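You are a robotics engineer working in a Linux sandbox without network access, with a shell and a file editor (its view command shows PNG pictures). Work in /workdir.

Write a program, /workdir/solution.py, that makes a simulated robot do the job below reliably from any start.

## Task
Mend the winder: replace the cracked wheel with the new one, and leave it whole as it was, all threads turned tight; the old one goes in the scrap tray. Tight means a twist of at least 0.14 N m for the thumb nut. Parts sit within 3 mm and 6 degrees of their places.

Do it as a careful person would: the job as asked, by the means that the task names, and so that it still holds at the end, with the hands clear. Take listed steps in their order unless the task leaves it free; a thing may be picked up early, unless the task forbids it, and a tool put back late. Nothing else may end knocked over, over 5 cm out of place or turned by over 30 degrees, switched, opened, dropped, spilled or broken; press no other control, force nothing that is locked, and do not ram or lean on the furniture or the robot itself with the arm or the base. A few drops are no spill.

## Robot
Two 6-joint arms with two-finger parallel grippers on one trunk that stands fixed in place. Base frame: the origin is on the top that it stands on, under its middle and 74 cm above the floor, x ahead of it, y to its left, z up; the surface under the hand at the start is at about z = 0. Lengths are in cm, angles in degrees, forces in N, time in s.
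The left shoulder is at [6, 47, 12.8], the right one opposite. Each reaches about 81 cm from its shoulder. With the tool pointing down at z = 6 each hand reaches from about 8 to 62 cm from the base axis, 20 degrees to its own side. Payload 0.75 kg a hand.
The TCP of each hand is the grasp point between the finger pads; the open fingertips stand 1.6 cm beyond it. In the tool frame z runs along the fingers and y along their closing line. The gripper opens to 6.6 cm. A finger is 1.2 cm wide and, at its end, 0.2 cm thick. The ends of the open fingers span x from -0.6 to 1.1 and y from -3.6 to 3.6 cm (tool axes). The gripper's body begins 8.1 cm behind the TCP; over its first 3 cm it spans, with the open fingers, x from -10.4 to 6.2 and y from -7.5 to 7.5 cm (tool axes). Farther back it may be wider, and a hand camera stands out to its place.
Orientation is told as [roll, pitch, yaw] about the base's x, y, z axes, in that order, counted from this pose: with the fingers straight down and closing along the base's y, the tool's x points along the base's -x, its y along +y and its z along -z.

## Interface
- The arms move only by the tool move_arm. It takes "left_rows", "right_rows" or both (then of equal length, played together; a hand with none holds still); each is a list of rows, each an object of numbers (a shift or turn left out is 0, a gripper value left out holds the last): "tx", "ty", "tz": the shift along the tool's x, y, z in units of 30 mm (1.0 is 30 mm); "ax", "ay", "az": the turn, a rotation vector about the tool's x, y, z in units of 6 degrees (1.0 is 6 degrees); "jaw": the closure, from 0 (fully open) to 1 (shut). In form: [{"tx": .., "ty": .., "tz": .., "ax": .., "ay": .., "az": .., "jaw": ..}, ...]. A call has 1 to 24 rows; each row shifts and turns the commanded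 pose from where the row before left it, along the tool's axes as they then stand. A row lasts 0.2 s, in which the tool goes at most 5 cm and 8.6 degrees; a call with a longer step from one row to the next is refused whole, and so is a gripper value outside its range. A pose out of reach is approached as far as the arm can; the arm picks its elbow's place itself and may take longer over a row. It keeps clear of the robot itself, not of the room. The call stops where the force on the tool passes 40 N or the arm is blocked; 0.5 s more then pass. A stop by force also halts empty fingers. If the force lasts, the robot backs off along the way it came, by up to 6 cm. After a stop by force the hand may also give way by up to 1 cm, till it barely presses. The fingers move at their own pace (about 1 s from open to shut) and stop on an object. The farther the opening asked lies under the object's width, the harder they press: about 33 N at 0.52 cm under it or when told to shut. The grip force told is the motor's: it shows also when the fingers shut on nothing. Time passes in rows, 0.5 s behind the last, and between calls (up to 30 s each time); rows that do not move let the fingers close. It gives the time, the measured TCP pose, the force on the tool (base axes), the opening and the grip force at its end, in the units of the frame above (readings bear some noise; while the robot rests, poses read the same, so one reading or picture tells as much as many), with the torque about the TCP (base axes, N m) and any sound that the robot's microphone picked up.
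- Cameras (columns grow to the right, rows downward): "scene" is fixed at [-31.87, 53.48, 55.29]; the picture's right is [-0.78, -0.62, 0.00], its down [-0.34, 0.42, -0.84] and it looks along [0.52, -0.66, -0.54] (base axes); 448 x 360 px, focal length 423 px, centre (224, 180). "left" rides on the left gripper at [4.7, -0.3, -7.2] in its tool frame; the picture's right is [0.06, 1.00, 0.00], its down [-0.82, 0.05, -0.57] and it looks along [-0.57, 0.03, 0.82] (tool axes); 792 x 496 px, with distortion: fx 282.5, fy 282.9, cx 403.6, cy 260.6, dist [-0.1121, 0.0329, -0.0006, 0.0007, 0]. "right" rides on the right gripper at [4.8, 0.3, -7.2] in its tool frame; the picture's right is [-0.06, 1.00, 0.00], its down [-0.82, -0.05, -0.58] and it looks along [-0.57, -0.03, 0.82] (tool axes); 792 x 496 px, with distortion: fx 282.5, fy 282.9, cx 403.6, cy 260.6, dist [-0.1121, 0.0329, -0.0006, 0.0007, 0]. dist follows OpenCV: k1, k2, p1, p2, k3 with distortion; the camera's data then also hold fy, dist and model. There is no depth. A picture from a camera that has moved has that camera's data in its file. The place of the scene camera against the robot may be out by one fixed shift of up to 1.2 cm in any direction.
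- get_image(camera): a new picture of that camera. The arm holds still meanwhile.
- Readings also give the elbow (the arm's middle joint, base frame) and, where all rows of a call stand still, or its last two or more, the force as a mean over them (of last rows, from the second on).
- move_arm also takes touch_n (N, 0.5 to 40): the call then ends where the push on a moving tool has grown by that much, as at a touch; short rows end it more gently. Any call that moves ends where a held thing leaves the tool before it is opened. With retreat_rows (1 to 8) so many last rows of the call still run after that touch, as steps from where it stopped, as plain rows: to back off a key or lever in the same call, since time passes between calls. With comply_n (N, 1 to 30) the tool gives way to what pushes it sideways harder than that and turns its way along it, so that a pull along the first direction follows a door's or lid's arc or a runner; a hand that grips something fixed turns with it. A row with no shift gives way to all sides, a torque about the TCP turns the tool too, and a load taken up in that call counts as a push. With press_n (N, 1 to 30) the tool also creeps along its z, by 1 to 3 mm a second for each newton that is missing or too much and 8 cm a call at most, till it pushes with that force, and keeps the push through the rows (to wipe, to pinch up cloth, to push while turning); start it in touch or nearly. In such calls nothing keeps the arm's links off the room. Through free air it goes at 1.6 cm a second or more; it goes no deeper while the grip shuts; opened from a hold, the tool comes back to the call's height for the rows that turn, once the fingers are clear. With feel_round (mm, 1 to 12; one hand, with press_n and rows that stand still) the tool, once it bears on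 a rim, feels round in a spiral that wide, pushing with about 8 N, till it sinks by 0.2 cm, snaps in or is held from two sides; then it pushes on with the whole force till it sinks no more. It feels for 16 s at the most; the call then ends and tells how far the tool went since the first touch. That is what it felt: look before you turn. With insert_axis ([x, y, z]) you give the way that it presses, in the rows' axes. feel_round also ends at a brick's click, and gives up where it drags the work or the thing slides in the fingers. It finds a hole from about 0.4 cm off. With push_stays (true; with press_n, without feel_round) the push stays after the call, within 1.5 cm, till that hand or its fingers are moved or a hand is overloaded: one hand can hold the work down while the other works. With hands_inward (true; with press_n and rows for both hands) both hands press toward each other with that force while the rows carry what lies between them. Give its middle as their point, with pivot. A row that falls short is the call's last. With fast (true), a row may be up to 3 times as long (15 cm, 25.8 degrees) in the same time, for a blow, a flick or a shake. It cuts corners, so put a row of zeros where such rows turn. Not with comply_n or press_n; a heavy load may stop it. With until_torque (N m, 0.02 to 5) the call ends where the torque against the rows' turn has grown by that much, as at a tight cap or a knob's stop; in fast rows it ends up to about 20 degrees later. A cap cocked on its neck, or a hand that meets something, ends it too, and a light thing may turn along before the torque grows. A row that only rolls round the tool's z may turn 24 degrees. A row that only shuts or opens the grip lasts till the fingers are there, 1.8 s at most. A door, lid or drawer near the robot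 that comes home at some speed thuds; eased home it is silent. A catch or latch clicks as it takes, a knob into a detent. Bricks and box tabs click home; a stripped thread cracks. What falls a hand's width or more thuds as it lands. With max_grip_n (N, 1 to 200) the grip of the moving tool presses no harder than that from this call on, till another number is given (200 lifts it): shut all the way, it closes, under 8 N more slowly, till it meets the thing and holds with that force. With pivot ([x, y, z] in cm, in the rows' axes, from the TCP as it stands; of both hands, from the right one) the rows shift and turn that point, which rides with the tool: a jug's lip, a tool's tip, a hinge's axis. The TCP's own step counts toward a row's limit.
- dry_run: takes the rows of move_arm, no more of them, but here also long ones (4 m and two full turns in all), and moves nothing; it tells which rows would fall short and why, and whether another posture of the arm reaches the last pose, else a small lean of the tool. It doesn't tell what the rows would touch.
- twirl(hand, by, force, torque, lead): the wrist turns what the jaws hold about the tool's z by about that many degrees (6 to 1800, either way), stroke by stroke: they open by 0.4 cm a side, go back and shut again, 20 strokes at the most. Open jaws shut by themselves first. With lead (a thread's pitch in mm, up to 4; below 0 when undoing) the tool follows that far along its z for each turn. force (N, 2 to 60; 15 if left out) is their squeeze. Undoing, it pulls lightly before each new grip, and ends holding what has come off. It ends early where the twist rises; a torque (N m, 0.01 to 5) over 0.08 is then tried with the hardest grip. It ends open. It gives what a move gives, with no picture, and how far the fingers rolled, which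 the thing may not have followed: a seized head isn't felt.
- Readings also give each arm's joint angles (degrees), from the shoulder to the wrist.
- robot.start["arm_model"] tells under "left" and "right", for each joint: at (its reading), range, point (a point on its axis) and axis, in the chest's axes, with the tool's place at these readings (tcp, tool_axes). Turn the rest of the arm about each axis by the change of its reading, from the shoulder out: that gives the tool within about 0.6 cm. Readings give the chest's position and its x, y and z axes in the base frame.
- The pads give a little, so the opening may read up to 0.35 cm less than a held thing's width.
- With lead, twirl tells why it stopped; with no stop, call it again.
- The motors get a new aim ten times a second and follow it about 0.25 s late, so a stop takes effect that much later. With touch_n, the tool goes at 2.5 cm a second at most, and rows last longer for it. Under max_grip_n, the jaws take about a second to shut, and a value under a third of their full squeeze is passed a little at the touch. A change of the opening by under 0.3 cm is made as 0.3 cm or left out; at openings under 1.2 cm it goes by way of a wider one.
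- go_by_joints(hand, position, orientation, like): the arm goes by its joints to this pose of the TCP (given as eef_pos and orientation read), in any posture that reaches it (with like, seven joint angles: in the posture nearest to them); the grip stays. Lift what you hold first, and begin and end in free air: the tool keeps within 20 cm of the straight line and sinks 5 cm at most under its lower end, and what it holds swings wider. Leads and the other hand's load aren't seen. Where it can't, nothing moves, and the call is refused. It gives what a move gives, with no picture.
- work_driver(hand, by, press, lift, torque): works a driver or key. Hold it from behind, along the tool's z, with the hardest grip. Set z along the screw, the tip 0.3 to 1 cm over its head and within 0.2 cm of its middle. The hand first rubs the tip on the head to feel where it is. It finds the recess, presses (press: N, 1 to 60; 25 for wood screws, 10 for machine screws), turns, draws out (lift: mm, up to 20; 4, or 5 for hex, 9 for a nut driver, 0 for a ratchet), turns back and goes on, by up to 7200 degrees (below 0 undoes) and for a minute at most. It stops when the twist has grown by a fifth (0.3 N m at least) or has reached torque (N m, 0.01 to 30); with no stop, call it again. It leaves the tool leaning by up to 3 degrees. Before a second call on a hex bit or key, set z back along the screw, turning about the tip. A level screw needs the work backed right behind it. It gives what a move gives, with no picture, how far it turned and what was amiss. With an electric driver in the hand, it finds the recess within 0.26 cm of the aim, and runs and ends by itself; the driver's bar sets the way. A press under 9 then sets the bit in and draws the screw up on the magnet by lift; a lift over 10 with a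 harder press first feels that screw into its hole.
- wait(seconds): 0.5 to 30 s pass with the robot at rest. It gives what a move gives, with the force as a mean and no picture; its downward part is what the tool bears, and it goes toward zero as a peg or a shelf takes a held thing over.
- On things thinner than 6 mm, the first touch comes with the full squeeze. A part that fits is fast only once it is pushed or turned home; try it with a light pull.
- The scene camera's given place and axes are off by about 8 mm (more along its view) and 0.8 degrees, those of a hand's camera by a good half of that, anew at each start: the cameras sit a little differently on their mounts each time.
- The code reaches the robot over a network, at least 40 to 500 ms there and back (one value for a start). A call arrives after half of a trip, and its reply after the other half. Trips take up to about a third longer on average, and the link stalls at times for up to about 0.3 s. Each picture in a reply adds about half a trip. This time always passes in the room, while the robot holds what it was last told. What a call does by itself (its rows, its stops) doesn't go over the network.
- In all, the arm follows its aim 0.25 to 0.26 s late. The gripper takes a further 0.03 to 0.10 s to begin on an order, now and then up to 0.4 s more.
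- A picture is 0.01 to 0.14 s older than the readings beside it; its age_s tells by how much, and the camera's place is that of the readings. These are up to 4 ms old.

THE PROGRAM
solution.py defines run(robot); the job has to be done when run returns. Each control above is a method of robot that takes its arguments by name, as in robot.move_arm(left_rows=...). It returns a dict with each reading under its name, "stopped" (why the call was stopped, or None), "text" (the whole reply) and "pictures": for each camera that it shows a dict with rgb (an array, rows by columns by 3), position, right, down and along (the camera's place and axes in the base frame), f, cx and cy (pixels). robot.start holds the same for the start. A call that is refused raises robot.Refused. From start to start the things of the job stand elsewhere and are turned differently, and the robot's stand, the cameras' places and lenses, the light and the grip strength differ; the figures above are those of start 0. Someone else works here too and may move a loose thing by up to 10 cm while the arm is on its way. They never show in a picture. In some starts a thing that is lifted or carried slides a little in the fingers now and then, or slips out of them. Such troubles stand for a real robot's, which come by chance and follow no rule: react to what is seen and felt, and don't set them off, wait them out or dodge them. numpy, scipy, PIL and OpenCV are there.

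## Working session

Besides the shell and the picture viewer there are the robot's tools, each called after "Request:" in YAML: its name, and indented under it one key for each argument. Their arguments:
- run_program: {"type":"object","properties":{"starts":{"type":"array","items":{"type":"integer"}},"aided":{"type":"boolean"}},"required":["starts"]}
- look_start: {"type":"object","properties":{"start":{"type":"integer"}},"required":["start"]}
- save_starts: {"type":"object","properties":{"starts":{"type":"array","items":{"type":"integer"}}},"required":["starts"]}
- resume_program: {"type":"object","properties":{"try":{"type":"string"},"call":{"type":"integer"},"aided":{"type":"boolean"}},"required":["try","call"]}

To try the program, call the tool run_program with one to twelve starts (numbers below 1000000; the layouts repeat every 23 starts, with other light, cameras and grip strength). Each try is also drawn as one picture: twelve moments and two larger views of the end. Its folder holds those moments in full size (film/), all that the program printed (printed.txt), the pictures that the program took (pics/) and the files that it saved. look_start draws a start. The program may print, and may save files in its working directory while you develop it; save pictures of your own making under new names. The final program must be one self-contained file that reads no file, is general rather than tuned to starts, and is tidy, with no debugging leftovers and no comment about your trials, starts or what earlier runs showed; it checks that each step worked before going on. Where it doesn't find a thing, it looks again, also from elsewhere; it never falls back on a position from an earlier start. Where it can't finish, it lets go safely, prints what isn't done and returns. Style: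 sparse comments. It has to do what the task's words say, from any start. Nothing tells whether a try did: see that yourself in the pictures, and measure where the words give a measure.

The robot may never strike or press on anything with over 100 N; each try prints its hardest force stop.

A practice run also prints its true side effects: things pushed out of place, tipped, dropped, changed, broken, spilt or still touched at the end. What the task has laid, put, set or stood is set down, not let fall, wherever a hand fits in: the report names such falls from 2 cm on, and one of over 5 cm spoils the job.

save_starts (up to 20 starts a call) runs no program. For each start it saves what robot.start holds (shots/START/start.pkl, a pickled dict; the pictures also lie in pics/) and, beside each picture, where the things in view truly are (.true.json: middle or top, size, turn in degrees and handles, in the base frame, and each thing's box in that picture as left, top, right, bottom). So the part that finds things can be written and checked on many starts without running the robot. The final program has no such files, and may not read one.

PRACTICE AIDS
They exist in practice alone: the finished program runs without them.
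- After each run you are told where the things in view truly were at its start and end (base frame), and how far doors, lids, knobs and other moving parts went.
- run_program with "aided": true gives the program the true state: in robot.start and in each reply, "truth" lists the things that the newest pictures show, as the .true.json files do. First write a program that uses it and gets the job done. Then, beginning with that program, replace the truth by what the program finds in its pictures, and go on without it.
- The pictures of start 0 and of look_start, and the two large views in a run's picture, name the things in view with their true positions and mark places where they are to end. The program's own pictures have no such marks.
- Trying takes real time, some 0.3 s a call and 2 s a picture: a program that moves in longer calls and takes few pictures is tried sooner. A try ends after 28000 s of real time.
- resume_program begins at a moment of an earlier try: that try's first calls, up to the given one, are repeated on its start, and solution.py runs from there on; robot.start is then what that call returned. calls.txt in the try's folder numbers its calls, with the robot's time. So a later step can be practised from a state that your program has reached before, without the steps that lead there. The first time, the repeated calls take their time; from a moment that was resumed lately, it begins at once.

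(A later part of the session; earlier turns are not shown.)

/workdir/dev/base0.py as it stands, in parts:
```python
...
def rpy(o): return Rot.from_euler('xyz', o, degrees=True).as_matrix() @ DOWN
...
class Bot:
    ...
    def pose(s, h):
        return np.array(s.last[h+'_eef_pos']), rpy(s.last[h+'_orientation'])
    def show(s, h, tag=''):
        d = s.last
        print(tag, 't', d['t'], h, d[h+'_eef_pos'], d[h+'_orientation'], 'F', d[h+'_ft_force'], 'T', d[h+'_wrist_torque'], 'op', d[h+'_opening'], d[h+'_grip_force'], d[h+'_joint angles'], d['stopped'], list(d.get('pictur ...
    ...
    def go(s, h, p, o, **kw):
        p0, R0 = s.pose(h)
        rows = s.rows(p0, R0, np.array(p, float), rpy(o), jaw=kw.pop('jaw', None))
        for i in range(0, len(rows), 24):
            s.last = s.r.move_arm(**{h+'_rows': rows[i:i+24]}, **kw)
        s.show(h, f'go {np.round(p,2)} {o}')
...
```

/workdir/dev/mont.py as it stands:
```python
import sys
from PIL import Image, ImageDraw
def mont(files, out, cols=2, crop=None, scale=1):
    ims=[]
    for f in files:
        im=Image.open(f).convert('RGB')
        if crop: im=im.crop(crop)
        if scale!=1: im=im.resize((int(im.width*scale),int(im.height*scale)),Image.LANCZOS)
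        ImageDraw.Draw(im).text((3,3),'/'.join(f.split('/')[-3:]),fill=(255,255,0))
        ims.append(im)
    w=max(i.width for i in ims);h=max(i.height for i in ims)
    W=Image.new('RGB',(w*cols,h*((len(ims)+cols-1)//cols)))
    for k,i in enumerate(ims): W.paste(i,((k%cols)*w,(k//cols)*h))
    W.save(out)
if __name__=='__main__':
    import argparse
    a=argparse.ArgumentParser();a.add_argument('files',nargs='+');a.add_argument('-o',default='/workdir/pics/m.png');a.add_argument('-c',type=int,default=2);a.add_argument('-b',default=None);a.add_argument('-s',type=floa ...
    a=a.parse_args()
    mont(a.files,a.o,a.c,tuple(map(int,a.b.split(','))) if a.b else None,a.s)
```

View /workdir/pics/m.png

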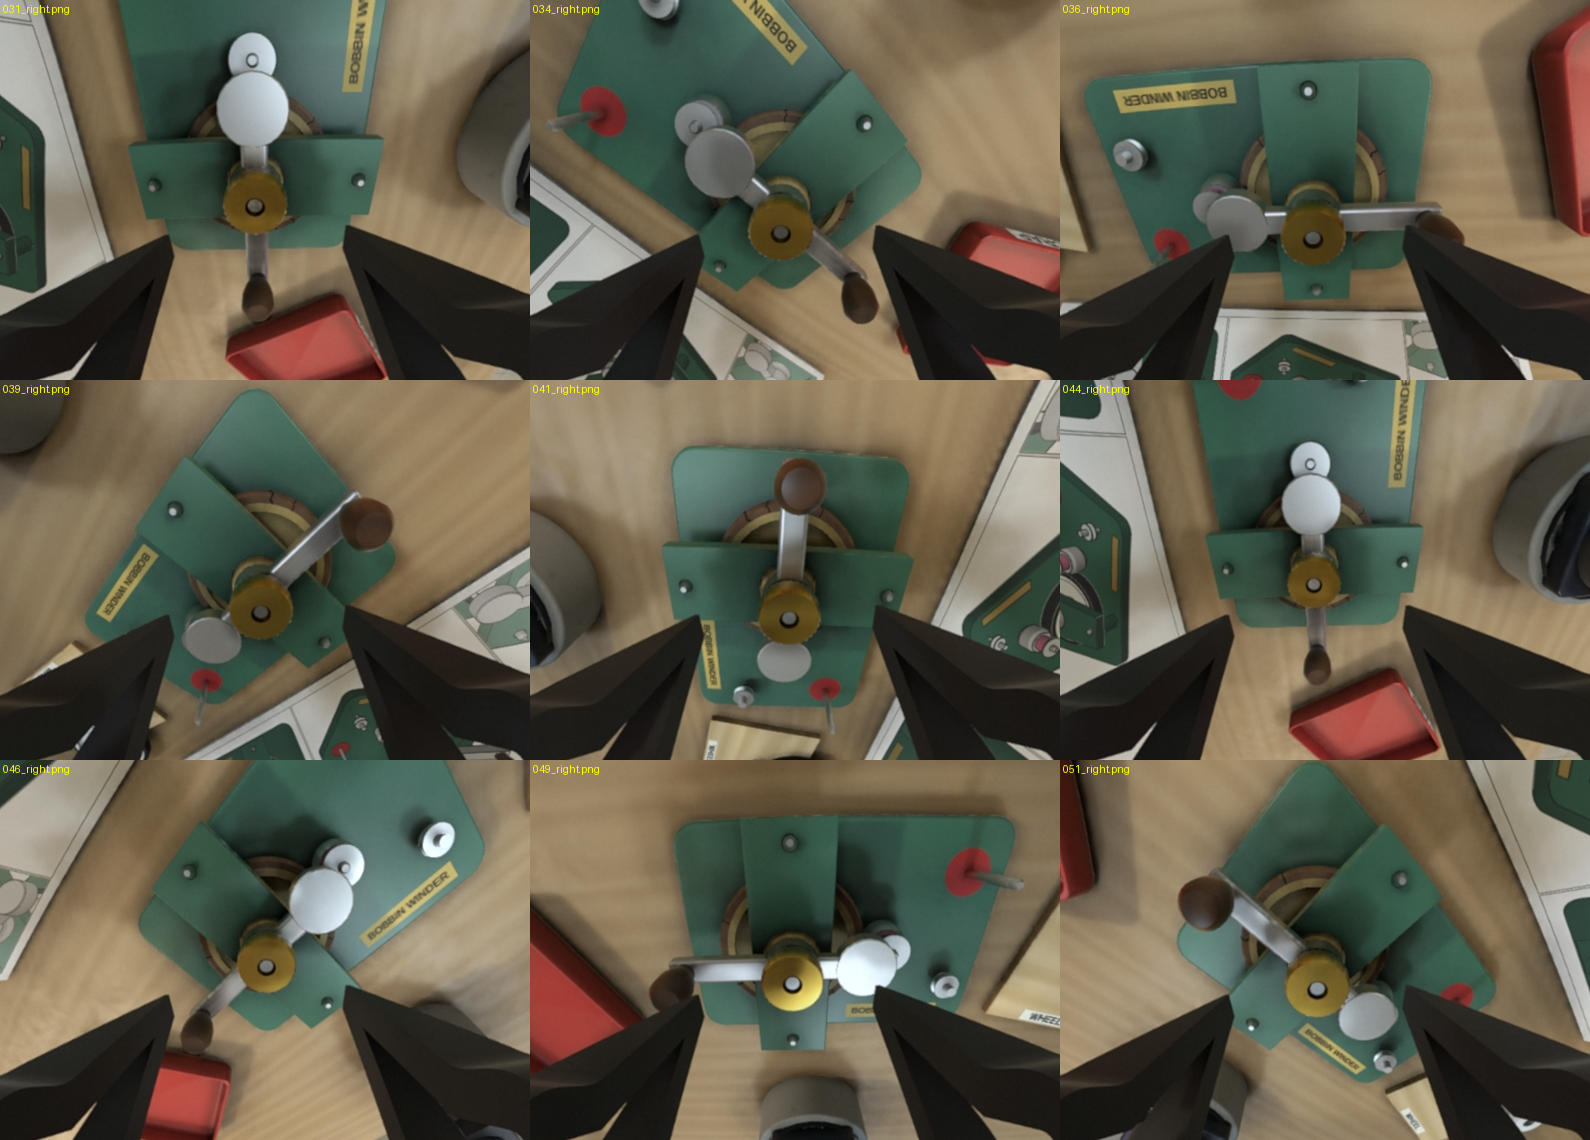

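```bash
cd /workdir; cat > dev/e6.py <<'EOF'
import re
def run(robot):
    b = Bot(robot)
    def row(p,R,p1,R1):
        t=R.T@(np.array(p1)-p)/3; a=np.degrees(Rot.from_matrix(R.T@R1).as_rotvec())/6
        return dict(zip(('tx','ty','tz','ax','ay','az'),map(float,(*t,*a))))
    b.go('left', [26, 30, 27], [0, 0, 0])
    b.go('right', [26, -30, 27], [0, 0, 0])
    for h,s in (('right',-1),('left',1)):
      p0,R0=b.pose(h)
      for y in (0,24):
        R1=rpy([0,0,0]); z=7
        ps=[np.array([x,y*s,z]) for x in np.arange(22,-12,-1.5)]
        rows=[row(p0,R0,ps[0],R1)]+[row(ps[i],R1,ps[i+1],R1) for i in range(len(ps)-1)]
        d=robot.dry_run(**{h+'_rows':rows})
        print(h,y*s,d['text'][28:300])
      for p in ([13,3*s,16],[6,22*s,16],[0,26*s,16]):
        try:
            b.last=robot.go_by_joints(hand=h,position=p,orientation=[0,0,0]); b.show(h,str(p))
        except robot.Refused as e: print(p,'refused',e)
      b.go(h, [26, 30*s, 27], [0, 0, 0])
EOF
cat dev/base0.py dev/e6.py > solution.py
```

```text
(no output)
```

Request:
run_program:
  starts: [0,4,9]

```text
start 0: the program ran to its end; ended at 13 s after 14 calls; force stops 0; side effects: none; picture: runs/009_start0/film.png
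truly, at the start (base frame, cm): bobbin winder middle [18.2, -2.5, 3.8], turned -94.0 degrees; new wheel middle [18.9, -24.2, 2.5], turned -16.0 degrees; bearing bridge middle [18.4, 0.5, 4.1], turned -94.0 degrees; crank middle [18.4, 1.1, 7.2], turned -94.0 degrees; thumb nut middle [18.4, 0.5, 7.0], turned -94.0 degrees; cracked wheel middle [18.4, 0.5, 3.5], turned -94.0 degrees; scrap tray top [14.7, 21.3, 0.4], turned -63.0 degrees; winder leaflet middle [39.1, -4.1, 13.3], turned -97.0 degrees; spare wheel board middle [14.9, -21.3, 1.0], turned -106.0 degrees; scrap tray middle [14.7, 21.3, 1.3], turned -63.0 degrees
truly, at the end (base frame, cm): bobbin winder middle [18.2, -2.5, 3.8], turned -94.0 degrees; new wheel middle [18.9, -24.2, 2.5], turned -16.0 degrees; bearing bridge middle [18.4, 0.5, 4.1], turned -94.0 degrees; crank middle [18.4, 1.1, 7.2], turned -94.0 degrees; thumb nut middle [18.4, 0.5, 7.0], turned -94.0 degrees; cracked wheel middle [18.4, 0.5, 3.5], turned -94.0 degrees; scrap tray top [14.7, 21.3, 0.4], turned -63.0 degrees; spare wheel board middle [14.9, -21.3, 1.0], turned -106.0 degrees; scrap tray middle [14.7, 21.3, 1.3], turned -63.0 degrees; winder leaflet middle [39.1, -4.1, 13.3], turned -97.0 degrees
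go [26 30 27] [0, 0, 0] t 2.2 left [26.0, 29.8, 26.99] [-0.4, -0.1, 0.0] F [2.8, -3.6, 3.0] T [0.07, 0.01, 0.09] op 6.59 0.1 [40.5, -17.8, 0.0, 100.5, 0.3, 96.9, 40.5] None []
go [ 26 -30  27] [0, 0, 0] t 4.3 right [26.11, -29.59, 27.14] [0.5, -0.1, 0.0] F [3.1, 2.8, 3.3] T [0.06, -0.06, -0.03] op 6.59 0.1 [40.6, -17.4, 0.0, 99.9, 0.3, 97.1, 40.6] None []
right 0  row 5, 6, 7, 8, 9, 10, 11, 12, 13, 14, 15, 16, 17, 18, 19, 20, 21, 22, 23 (row 5: the arm would meet the robot's body; short by 1.0 cm and 0.0 degrees; no clear posture reaches the last pose from here)
right -24  row 9, 10, 11, 12, 13, 14, 15, 16, 17, 18, 19, 20, 21, 22, 23 (row 9: the arm would meet the robot's body; short by 1.5 cm and 0.0 degrees; no clear posture reaches the last pose from here)
[13, -3, 16] refused it found no way there; nothing moved
[6, -22, 16] refused it found no way there; nothing moved
[0, -26, 16] refused it found no way there; nothing moved
go [ 26 -30  27] [0, 0, 0] t 8.4 right [25.93, -30.07, 27.0] [0.4, 0.0, 0.0] F [4.0, 4.1, 4.2] T [0.01, 0.1, -0.04] op 6.59 0.1 [40.1, -18.2, 0.0, 100.9, 0.3, 97.1, 40.1] None []
left 0 row 5, 6, 7, 8, 9, 10, 11, 12, 13, 14, 15, 16, 17, 18, 19, 20, 21, 22, 23 (row 5: the arm would meet the robot's body; short by 0.9 cm and 0.0 degrees; no clear posture reaches the last pose from here)
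left 24 row 9, 10, 11, 12, 13, 14, 15, 16, 17, 18, 19, 20, 21, 22, 23 (row 9: the arm would meet the robot's body; short by 1.3 cm and 0.0 degrees; no clear posture reaches the last pose from here)
[13, 3, 16] refused it found no way there; nothing moved
[6, 22, 16] refused it found no way there; nothing moved
[0, 26, 16] refused it found no way there; nothing moved
go [26 30 27] [0, 0, 0] t 12.4 left [25.76, 30.15, 26.91] [0.1, 0.4, -0.1] F [-3.5, 1.6, -4.8] T [-0.09, 0.02, 0.09] op 6.59 0.2 [40.3, -18.1, 0.0, 101.0, 0.2, 97.5, 40.2] None []

start 4: the program ran to its end; ended at 9 s after 14 calls; force stops 0; side effects: none; picture: runs/009_start4/film.png
truly, at the start (base frame, cm): bobbin winder middle [13.0, 0.2, 3.8], turned -86.0 degrees; new wheel middle [15.0, -24.4, 2.5], turned 163.0 degrees; bearing bridge middle [12.8, 3.2, 4.1], turned -86.0 degrees; crank middle [12.8, 3.7, 7.2], turned -86.0 degrees; thumb nut middle [12.8, 3.2, 7.0], turned -86.0 degrees; cracked wheel middle [12.8, 3.2, 3.5], turned -86.0 degrees; scrap tray top [17.9, 27.9, 0.4], turned -121.0 degrees; winder leaflet middle [43.4, -4.6, 13.3], turned -85.0 degrees; scrap tray middle [17.9, 27.9, 1.3], turned -121.0 degrees; spare wheel board middle [19.5, -22.8, 1.0], turned -102.0 degrees
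truly, at the end (base frame, cm): bobbin winder middle [13.0, 0.2, 3.8], turned -86.0 degrees; new wheel middle [15.0, -24.4, 2.5], turned 163.0 degrees; bearing bridge middle [12.8, 3.2, 4.1], turned -86.0 degrees; crank middle [12.8, 3.7, 7.2], turned -86.0 degrees; thumb nut middle [12.8, 3.2, 7.0], turned -86.0 degrees; cracked wheel middle [12.8, 3.2, 3.5], turned -86.0 degrees; scrap tray top [17.9, 27.9, 0.4], turned -121.0 degrees; scrap tray middle [17.9, 27.9, 1.3], turned -121.0 degrees; spare wheel board middle [19.5, -22.8, 1.0], turned -102.0 degrees; winder leaflet middle [43.4, -4.6, 13.3], turned -85.0 degrees
go [26 30 27] [0, 0, 0] t 1.7 left [26.15, 29.72, 26.98] [-0.2, -0.3, -0.2] F [3.5, -4.3, 3.3] T [-0.06, -0.09, 0.05] op 6.6 0.0 [40.7, -17.5, 0.0, 100.3, 0.0, 96.9, 40.4] None []
go [ 26 -30  27] [0, 0, 0] t 4.1 right [26.0, -29.92, 27.18] [0.2, 0.3, -0.2] F [4.5, 5.8, 4.2] T [0.02, -0.15, -0.07] op 6.6 0.1 [40.2, -17.6, 0.0, 100.0, 0.4, 97.7, 40.4] None []
right 0  row 5, 6, 7, 8, 9, 10, 11, 12, 13, 14, 15, 16, 17, 18, 19, 20, 21, 22, 23 (row 5: the arm would meet the robot's body; short by 1.1 cm and 0.0 degrees; no clear posture reaches the last pose from here)
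right -24  row 9, 10, 11, 12, 13, 14, 15, 16, 17, 18, 19, 20, 21, 22, 23 (row 9: the arm would meet the robot's body; short by 1.5 cm and 0.0 degrees; no clear posture reaches the last pose from here)
[13, -3, 16] refused it found no way there; nothing moved
[6, -22, 16] refused it found no way there; nothing moved
[0, -26, 16] refused it found no way there; nothing moved
go [ 26 -30  27] [0, 0, 0] t 6.7 right [25.92, -30.13, 26.96] [-0.1, 0.1, 0.1] F [5.4, 5.2, 4.6] T [-0.06, 0.09, -0.1] op 6.6 0.1 [40.2, -18.0, 0.0, 100.8, 0.0, 97.3, 40.0] None []
left 0 row 5, 6, 7, 8, 9, 10, 11, 12, 13, 14, 15, 16, 17, 18, 19, 20, 21, 22, 23 (row 5: the arm would meet the robot's body; short by 1.0 cm and 0.0 degrees; no clear posture reaches the last pose from here)
left 24 row 9, 10, 11, 12, 13, 14, 15, 16, 17, 18, 19, 20, 21, 22, 23 (row 9: the arm would meet the robot's body; short by 1.5 cm and 0.0 degrees; no clear posture reaches the last pose from here)
[13, 3, 16] refused it found no way there; nothing moved
[6, 22, 16] refused it found no way there; nothing moved
[0, 26, 16] refused it found no way there; nothing moved
go [26 30 27] [0, 0, 0] t 8.9 left [25.96, 29.94, 27.04] [-0.1, -0.2, -0.1] F [3.4, -4.5, 3.2] T [0.0, -0.08, -0.02] op 6.6 0.0 [40.6, -17.9, 0.0, 100.6, 0.0, 97.2, 40.4] None []

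start 9: the program ran to its end; ended at 6 s after 14 calls; force stops 0; side effects: none; picture: runs/009_start9/film.png
truly, at the start (base frame, cm): bobbin winder middle [15.2, -2.6, 3.8], turned 105.0 degrees; new wheel middle [0.2, 26.0, 2.4], turned -1.0 degrees; bearing bridge middle [16.0, -5.5, 4.1], turned 105.0 degrees; crank middle [16.1, -6.0, 7.2], turned 105.0 degrees; thumb nut middle [16.0, -5.5, 7.0], turned 105.0 degrees; cracked wheel middle [16.0, -5.5, 3.5], turned 105.0 degrees; scrap tray top [6.1, -24.5, 0.4], turned 71.0 degrees; spare wheel board middle [6.0, 20.8, 1.0], turned 84.0 degrees; scrap tray middle [6.1, -24.5, 1.3], turned 71.0 degrees
truly, at the end (base frame, cm): bobbin winder middle [15.2, -2.6, 3.8], turned 105.0 degrees; new wheel middle [0.2, 26.0, 2.4], turned -1.0 degrees; bearing bridge middle [16.0, -5.5, 4.1], turned 105.0 degrees; crank middle [16.1, -6.0, 7.2], turned 105.0 degrees; thumb nut middle [16.0, -5.5, 7.0], turned 105.0 degrees; cracked wheel middle [16.0, -5.5, 3.5], turned 105.0 degrees; scrap tray top [6.1, -24.5, 0.4], turned 71.0 degrees; scrap tray middle [6.1, -24.5, 1.3], turned 71.0 degrees; spare wheel board middle [6.0, 20.8, 1.0], turned 84.0 degrees
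go [26 30 27] [0, 0, 0] t 2.2 left [26.19, 29.86, 26.89] [-0.5, 0.0, 0.2] F [4.0, -4.1, 4.4] T [-0.03, -0.11, 0.1] op 6.59 0.1 [40.0, -17.6, 0.0, 100.6, 0.4, 96.7, 40.2] None []
go [ 26 -30  27] [0, 0, 0] t 3.8 right [25.99, -29.75, 27.16] [0.1, 0.0, 0.0] F [3.3, 4.6, 4.1] T [-0.12, 0.02, -0.09] op 6.59 0.0 [40.7, -17.4, 0.0, 99.9, 0.1, 97.6, 40.6] None []
right 0  row 5, 6, 7, 8, 9, 10, 11, 12, 13, 14, 15, 16, 17, 18, 19, 20, 21, 22, 23 (row 5: the arm would meet the robot's body; short by 0.9 cm and 0.0 degrees; no clear posture reaches the last pose from here)
right -24  row 9, 10, 11, 12, 13, 14, 15, 16, 17, 18, 19, 20, 21, 22, 23 (row 9: the arm would meet the robot's body; short by 1.3 cm and 0.0 degrees; no clear posture reaches the last pose from here)
[13, -3, 16] refused it found no way there; nothing moved
[6, -22, 16] refused it found no way there; nothing moved
[0, -26, 16] refused it found no way there; nothing moved
go [ 26 -30  27] [0, 0, 0] t 4.8 right [26.08, -30.06, 26.95] [0.1, 0.1, 0.0] F [3.1, 4.5, 4.1] T [-0.13, 0.02, -0.09] op 6.59 0.0 [40.1, -17.8, 0.0, 100.6, 0.1, 97.2, 40.0] None []
left 0 row 5, 6, 7, 8, 9, 10, 11, 12, 13, 14, 15, 16, 17, 18, 19, 20, 21, 22, 23 (row 5: the arm would meet the robot's body; short by 1.2 cm and 0.0 degrees; no clear posture reaches the last pose from here)
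left 24 row 9, 10, 11, 12, 13, 14, 15, 16, 17, 18, 19, 20, 21, 22, 23 (row 9: the arm would meet the robot's body; short by 1.6 cm and 0.0 degrees; no clear posture reaches the last pose from here)
[13, 3, 16] refused it found no way there; nothing moved
[6, 22, 16] refused it found no way there; nothing moved
[0, 26, 16] refused it found no way there; nothing moved
go [26 30 27] [0, 0, 0] t 5.8 left [25.98, 30.13, 27.03] [-0.4, 0.0, 0.1] F [3.7, -4.2, 2.5] T [-0.13, -0.03, 0.03] op 6.59 0.1 [40.0, -18.2, 0.0, 100.8, 0.3, 97.1, 40.0] None []
```

```bash
cd /workdir; ls runs; for d in $(ls -d runs/* | tail -3); do echo $d; grep -v ^go $d/printed.txt | cut -c1-260; done
```

```text
002_start1
004_start0
005_start0
006_start0
007_start0
008_start0
009_start0
009_start4
009_start9
runs/009_start0
right 0  row 5, 6, 7, 8, 9, 10, 11, 12, 13, 14, 15, 16, 17, 18, 19, 20, 21, 22, 23 (row 5: the arm would meet the robot's body; short by 1.0 cm and 0.0 degrees; no clear posture reaches the last pose from here)
right -24  row 9, 10, 11, 12, 13, 14, 15, 16, 17, 18, 19, 20, 21, 22, 23 (row 9: the arm would meet the robot's body; short by 1.5 cm and 0.0 degrees; no clear posture reaches the last pose from here)
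[13, -3, 16] refused it found no way there; nothing moved
[6, -22, 16] refused it found no way there; nothing moved
[0, -26, 16] refused it found no way there; nothing moved
left 0 row 5, 6, 7, 8, 9, 10, 11, 12, 13, 14, 15, 16, 17, 18, 19, 20, 21, 22, 23 (row 5: the arm would meet the robot's body; short by 0.9 cm and 0.0 degrees; no clear posture reaches the last pose from here)
left 24 row 9, 10, 11, 12, 13, 14, 15, 16, 17, 18, 19, 20, 21, 22, 23 (row 9: the arm would meet the robot's body; short by 1.3 cm and 0.0 degrees; no clear posture reaches the last pose from here)
[13, 3, 16] refused it found no way there; nothing moved
[6, 22, 16] refused it found no way there; nothing moved
[0, 26, 16] refused it found no way there; nothing moved
runs/009_start4
right 0  row 5, 6, 7, 8, 9, 10, 11, 12, 13, 14, 15, 16, 17, 18, 19, 20, 21, 22, 23 (row 5: the arm would meet the robot's body; short by 1.1 cm and 0.0 degrees; no clear posture reaches the last pose from here)
right -24  row 9, 10, 11, 12, 13, 14, 15, 16, 17, 18, 19, 20, 21, 22, 23 (row 9: the arm would meet the robot's body; short by 1.5 cm and 0.0 degrees; no clear posture reaches the last pose from here)
[13, -3, 16] refused it found no way there; nothing moved
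[6, -22, 16] refused it found no way there; nothing moved
[0, -26, 16] refused it found no way there; nothing moved
left 0 row 5, 6, 7, 8, 9, 10, 11, 12, 13, 14, 15, 16, 17, 18, 19, 20, 21, 22, 23 (row 5: the arm would meet the robot's body; short by 1.0 cm and 0.0 degrees; no clear posture reaches the last pose from here)
left 24 row 9, 10, 11, 12, 13, 14, 15, 16, 17, 18, 19, 20, 21, 22, 23 (row 9: the arm would meet the robot's body; short by 1.5 cm and 0.0 degrees; no clear posture reaches the last pose from here)
[13, 3, 16] refused it found no way there; nothing moved
[6, 22, 16] refused it found no way there; nothing moved
[0, 26, 16] refused it found no way there; nothing moved
runs/009_start9
right 0  row 5, 6, 7, 8, 9, 10, 11, 12, 13, 14, 15, 16, 17, 18, 19, 20, 21, 22, 23 (row 5: the arm would meet the robot's body; short by 0.9 cm and 0.0 degrees; no clear posture reaches the last pose from here)
right -24  row 9, 10, 11, 12, 13, 14, 15, 16, 17, 18, 19, 20, 21, 22, 23 (row 9: the arm would meet the robot's body; short by 1.3 cm and 0.0 degrees; no clear posture reaches the last pose from here)
[13, -3, 16] refused it found no way there; nothing moved
[6, -22, 16] refused it found no way there; nothing moved
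[0, -26, 16] refused it found no way there; nothing moved
left 0 row 5, 6, 7, 8, 9, 10, 11, 12, 13, 14, 15, 16, 17, 18, 19, 20, 21, 22, 23 (row 5: the arm would meet the robot's body; short by 1.2 cm and 0.0 degrees; no clear posture reaches the last pose from here)
left 24 row 9, 10, 11, 12, 13, 14, 15, 16, 17, 18, 19, 20, 21, 22, 23 (row 9: the arm would meet the robot's body; short by 1.6 cm and 0.0 degrees; no clear posture reaches the last pose from here)
[13, 3, 16] refused it found no way there; nothing moved
[6, 22, 16] refused it found no way there; nothing moved
[0, 26, 16] refused it found no way there; nothing moved
```

```bash
cd /workdir
cd runs/008*/pics; python3 /workdir/dev/mont.py 031_right.png 036_right.png 041_right.png 049_right.png -c 2 -b 220,0,620,330 -s 2.3
```

```text
(no output)
```

View /workdir/pics/m.png

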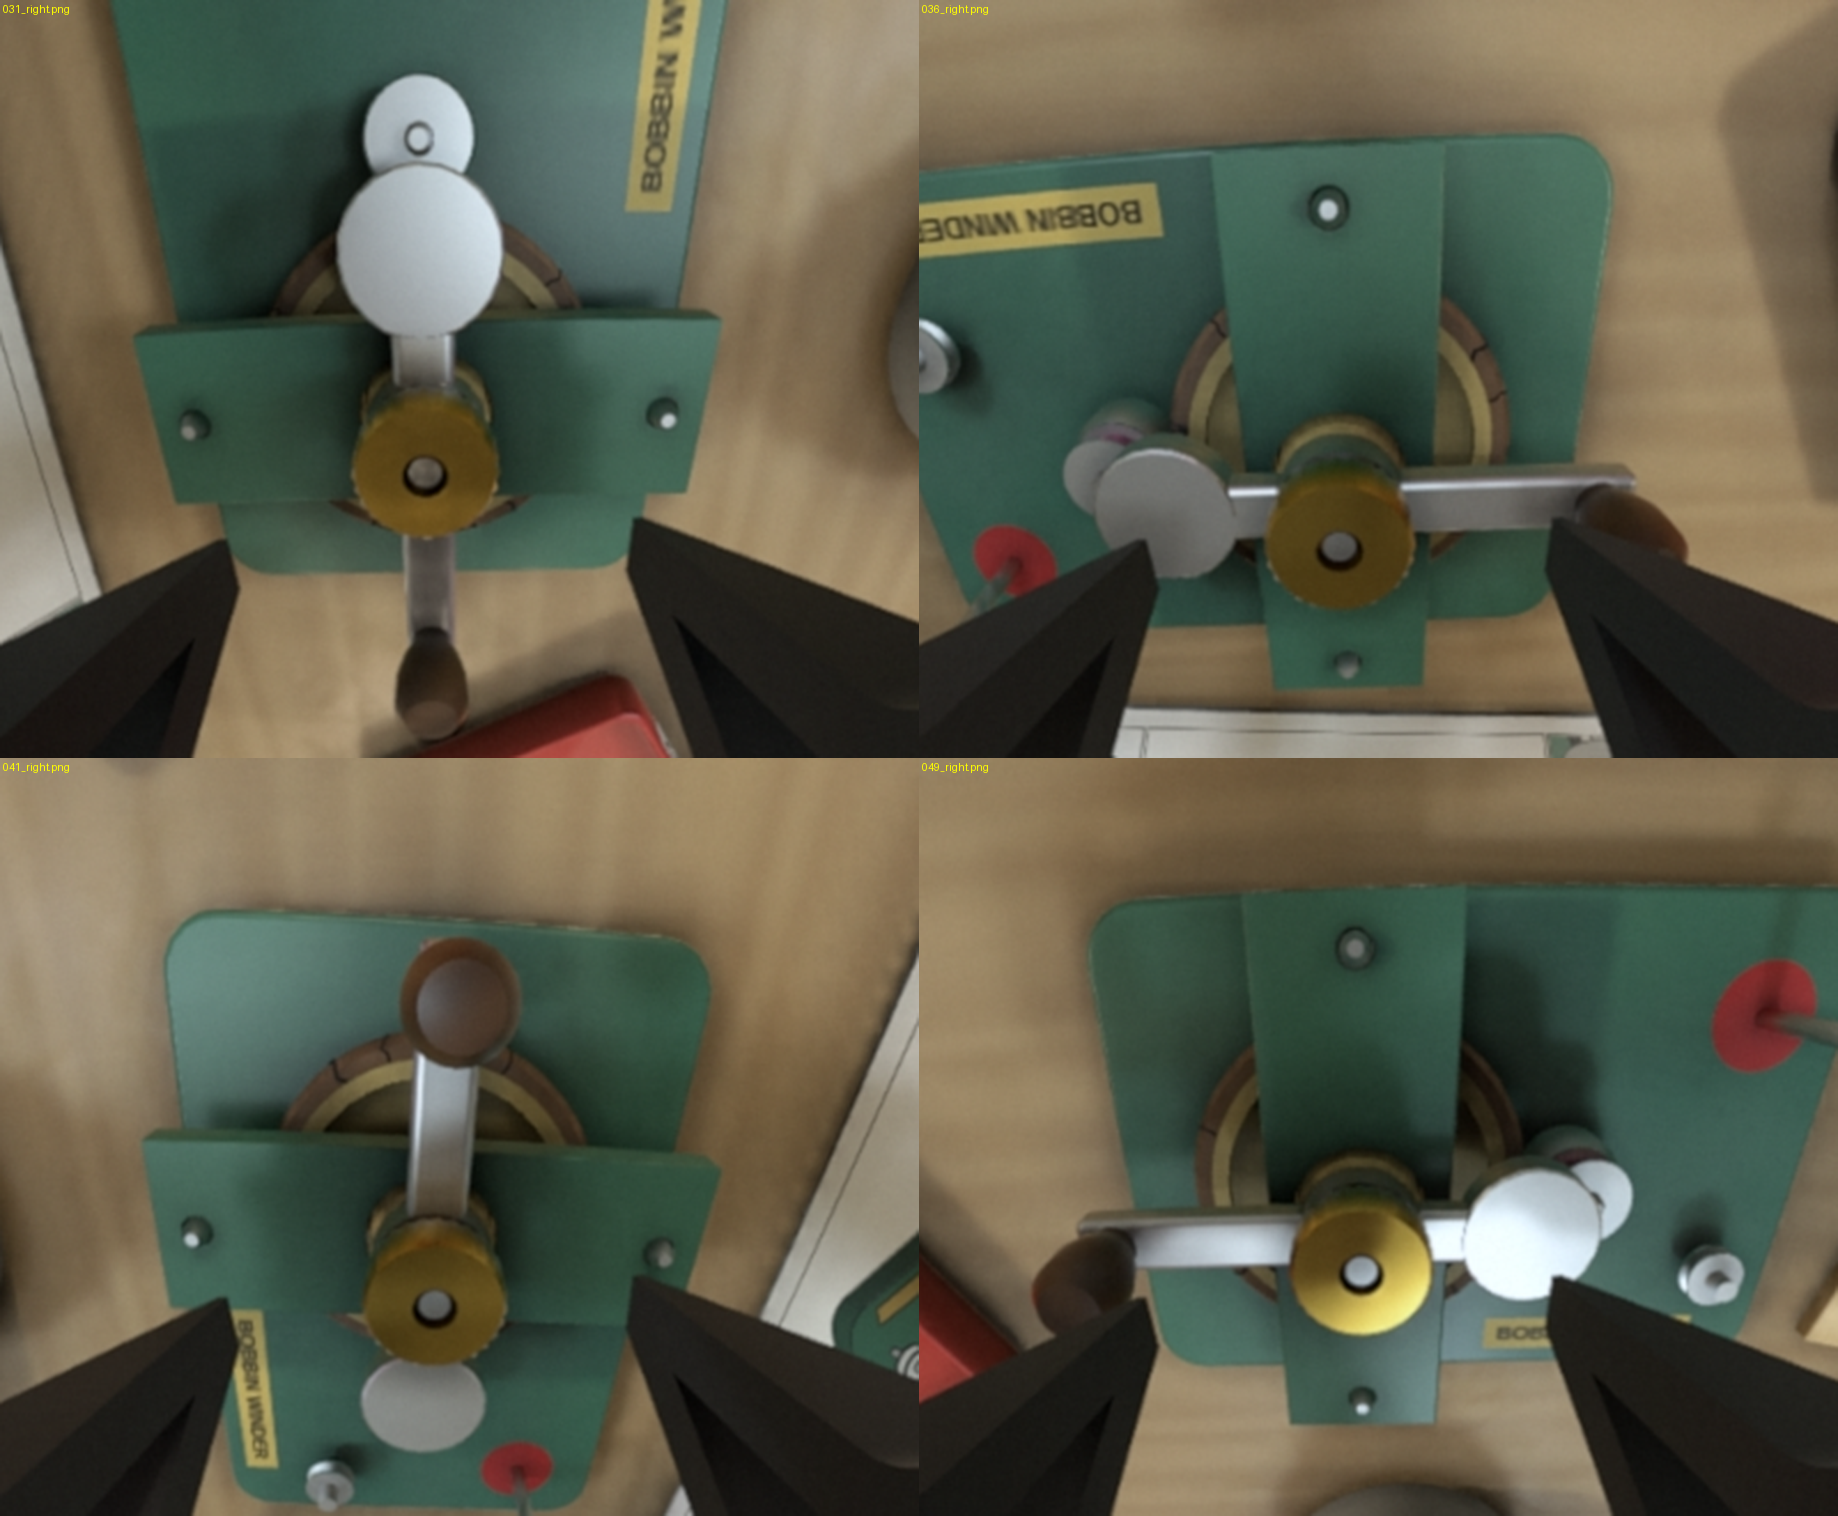

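```bash
cd /workdir; cat > dev/ba0.py <<'EOF'
import numpy as np, json
from scipy.spatial.transform import Rotation as Rot
from scipy.optimize import least_squares
D='runs/008_start0/pics/'
obs={'031':((0,0),dict(pinN=(669,420),pinP=(187,433),bPP=(135,339),bPN=(721,319),bNP=(176,502),bNN=(686,492),nut=(425,475),cw=(420,252),bob=(419,137),lni=(625,211),lno=(671,210))),
'036':((920,0),dict(pinN=(1328,210),pinP=(1349,671),bPN=(1210,153),bNN=(1444,143),bPP=(1275,689),bNP=(1422,686),nut=(1339,549),cw=(1166,514),lni=(1163,236),lno=(1157,183),red=(1015,563))),
'041':((0,759),dict(pinN=(191,1240),pinP=(665,1261),bNN=(143,1139),bNP=(721,1170),bPN=(170,1307),nut=(435,1308),cw=(423,1404),red=(516,1467),lfi=(278,1468),lfo=(247,1466),hand=(461,1003),ten=(329,1499))),
'049':((920,759),dict(pinP=(1355,948),pinN=(1362,1406),bNP=(1243,895),bPP=(1467,885),bNN=(1290,1423),bPN=(1435,1423),nut=(1361,1273),cw=(1532,1235),red=(1764,1015),lni=(1486,1319),lno=(1483,1347),lfi=(1690,1315),hand=(1066,1303),ten=(1725,1284)))}
fix=dict(bPP=(2.1,6.4,4.6),bPN=(2.1,-6.4,4.6),bNP=(-2.1,6.4,4.6),bNN=(-2.1,-6.4,4.6))
free=dict(pinN=(0,-5.4,5),pinP=(0,5.4,5),nut=(0,0,7.8),cw=(3.5,0,6.3),lni=(3,-5,1),lno=(3,-6,1),red=(10,4,1),lfi=(10,-5,1),hand=(-5.4,0,9.1),ten=(10,-2,3))
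Rw=Rot.from_euler('z',-94,degrees=True).as_matrix(); tw=np.array([18.4,.5,0])
cams={k:json.load(open(D+k+'_right.json')) for k in obs}
def proj(c,X):
    x=X[:,0]/X[:,2];y=X[:,1]/X[:,2];r=x*x+y*y;k1,k2,p1,p2,_=c['dist'];s=1+k1*r+k2*r*r
    return np.c_[c['f']*(x*s+2*p1*x*y+p2*(r+2*x*x))+c['cx'],c['fy']*(y*s+p1*(r+2*y*y)+2*p2*x*y)+c['cy']]
def res(p):
    P=dict(fix);P.update({k:p[24+3*i:27+3*i] for i,k in enumerate(free)});o=[]
    for j,(k,(off,d)) in enumerate(obs.items()):
        c=cams[k];R=Rot.from_rotvec(p[6*j:6*j+3]).as_matrix()@np.array([c['right'],c['down'],c['along']]).T;t=c['position']+p[6*j+3:6*j+6]
        n=[a for a in d if a in P];X=(np.array([P[a] for a in n])@Rw.T+tw-t)@R
        uv=(np.array([d[a] for a in n])-off+.5)/2.3+[220,0]-.5
        o.append((proj(c,X)-uv).ravel())
    return np.concatenate(o)
r=least_squares(res,np.r_[np.zeros(24),np.ravel(list(free.values()))],loss='soft_l1')
print(np.std(r.fun))
for j,k in enumerate(obs):print(k,np.degrees(r.x[6*j:6*j+3]).round(2),r.x[6*j+3:6*j+6].round(2))
for i,k in enumerate(free):print(k,r.x[24+3*i:27+3*i].round(2))
EOF
python3 dev/ba0.py
```

```text
0.37284968212999126
031 [ 0.47 -0.41 -2.32] [-0.24 -1.04  0.47]
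036 [ 0.98  0.12 -2.17] [-1.1   0.19  0.61]
041 [ 0.75 -0.36 -2.15] [0.05 1.25 0.64]
049 [ 0.91 -0.61 -2.14] [ 1.02 -0.2   0.64]
pinN [ 0.01 -5.41  5.13]
pinP [-0.01  5.44  5.09]
nut [0.04 0.03 7.8 ]
cw [3.68 0.02 6.09]
lni [ 3.91 -4.87  1.45]
lno [ 3.91 -5.99  1.37]
red [10.29  3.88  1.19]
lfi [10.47 -4.81  1.44]
hand [-5.38  0.03  8.84]
ten [10.21 -2.78  3.13]
```

```bash
cd /workdir; python3 - <<'EOF'
import pickle,numpy as np
from scipy.spatial.transform import Rotation as Rot
DOWN=np.diag([-1.,1,-1])
for i in range(0,26,3):
    d=pickle.load(open(f'shots/{i}/start.pkl','rb'))
    for h in ('left','right'):
        R=Rot.from_euler('xyz',d[h+'_orientation'],degrees=True).as_matrix()@DOWN;c=d['pictures'][h]
        print(i,h,(R.T@(c['position']-d[h+'_eef_pos'])).round(2),(R.T@c['right']).round(3),(R.T@c['along']).round(3),c['f'],c['fy'],c['cx'],c['cy'],c['dist'][:2],c['rgb'].shape)
EOF
python3 dev/mont.py $(for i in 1 2 3 4 5 6 7 8; do echo shots/$i/pics/000_right.png; done) shots/9/pics/000_left.png shots/10/pics/000_left.png shots/11/pics/000_left.png shots/13/pics/000_left.png -c 3 -s 0.75
```

```text
0 left [ 4.72 -0.3  -7.17] [0.061 0.998 0.001] [-0.573  0.034  0.819] 282.5 282.9 403.6 260.6 [-0.1121  0.0329] (496, 792, 3)
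0 right [ 4.82  0.23 -7.17] [-0.059  0.998 -0.   ] [-0.573 -0.034  0.819] 282.5 282.9 403.6 260.6 [-0.1121  0.0329] (496, 792, 3)
3 left [ 4.77 -0.21 -7.2 ] [0.059 0.998 0.002] [-0.575  0.033  0.817] 282.5 282.9 403.6 260.6 [-0.1121  0.0329] (496, 792, 3)
3 right [ 4.69  0.23 -7.16] [-0.061  0.998  0.001] [-0.574 -0.036  0.818] 282.5 282.9 403.6 260.6 [-0.1121  0.0329] (496, 792, 3)
6 left [ 4.81 -0.3  -7.19] [ 0.059  0.998 -0.   ] [-0.574  0.034  0.818] 282.5 282.9 403.6 260.6 [-0.1121  0.0329] (496, 792, 3)
6 right [ 4.67  0.31 -7.18] [-0.06   0.998 -0.   ] [-0.573 -0.034  0.818] 282.5 282.9 403.6 260.6 [-0.1121  0.0329] (496, 792, 3)
9 left [ 4.78 -0.29 -7.16] [0.058 0.998 0.001] [-0.575  0.033  0.818] 282.5 282.9 403.6 260.6 [-0.1121  0.0329] (496, 792, 3)
9 right [ 4.74  0.34 -7.17] [-0.061  0.998  0.001] [-0.575 -0.035  0.817] 282.5 282.9 403.6 260.6 [-0.1121  0.0329] (496, 792, 3)
12 left [ 4.73 -0.32 -7.15] [0.06  0.998 0.   ] [-0.574  0.034  0.818] 282.5 282.9 403.6 260.6 [-0.1121  0.0329] (496, 792, 3)
12 right [ 4.8   0.37 -7.16] [-0.059  0.998  0.   ] [-0.575 -0.034  0.817] 282.5 282.9 403.6 260.6 [-0.1121  0.0329] (496, 792, 3)
15 left [ 4.72 -0.26 -7.2 ] [ 0.059  0.998 -0.001] [-0.574  0.035  0.818] 282.5 282.9 403.6 260.6 [-0.1121  0.0329] (496, 792, 3)
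15 right [ 4.79  0.2  -7.16] [-0.061  0.998 -0.001] [-0.574 -0.034  0.818] 282.5 282.9 403.6 260.6 [-0.1121  0.0329] (496, 792, 3)
18 left [ 4.8  -0.28 -7.17] [0.06  0.998 0.001] [-0.574  0.034  0.818] 282.5 282.9 403.6 260.6 [-0.1121  0.0329] (496, 792, 3)
18 right [ 4.67  0.26 -7.19] [-0.059  0.998  0.   ] [-0.573 -0.034  0.819] 282.5 282.9 403.6 260.6 [-0.1121  0.0329] (496, 792, 3)
21 left [ 4.78 -0.26 -7.18] [ 0.059  0.998 -0.   ] [-0.573  0.034  0.819] 282.5 282.9 403.6 260.6 [-0.1121  0.0329] (496, 792, 3)
21 right [ 4.66  0.29 -7.14] [-0.061  0.998  0.   ] [-0.572 -0.035  0.819] 282.5 282.9 403.6 260.6 [-0.1121  0.0329] (496, 792, 3)
24 left [ 4.74 -0.22 -7.17] [ 0.057  0.998 -0.   ] [-0.574  0.033  0.818] 282.5 282.9 403.6 260.6 [-0.1121  0.0329] (496, 792, 3)
24 right [ 4.71  0.19 -7.16] [-0.062  0.998 -0.002] [-0.574 -0.034  0.818] 282.5 282.9 403.6 260.6 [-0.1121  0.0329] (496, 792, 3)
```

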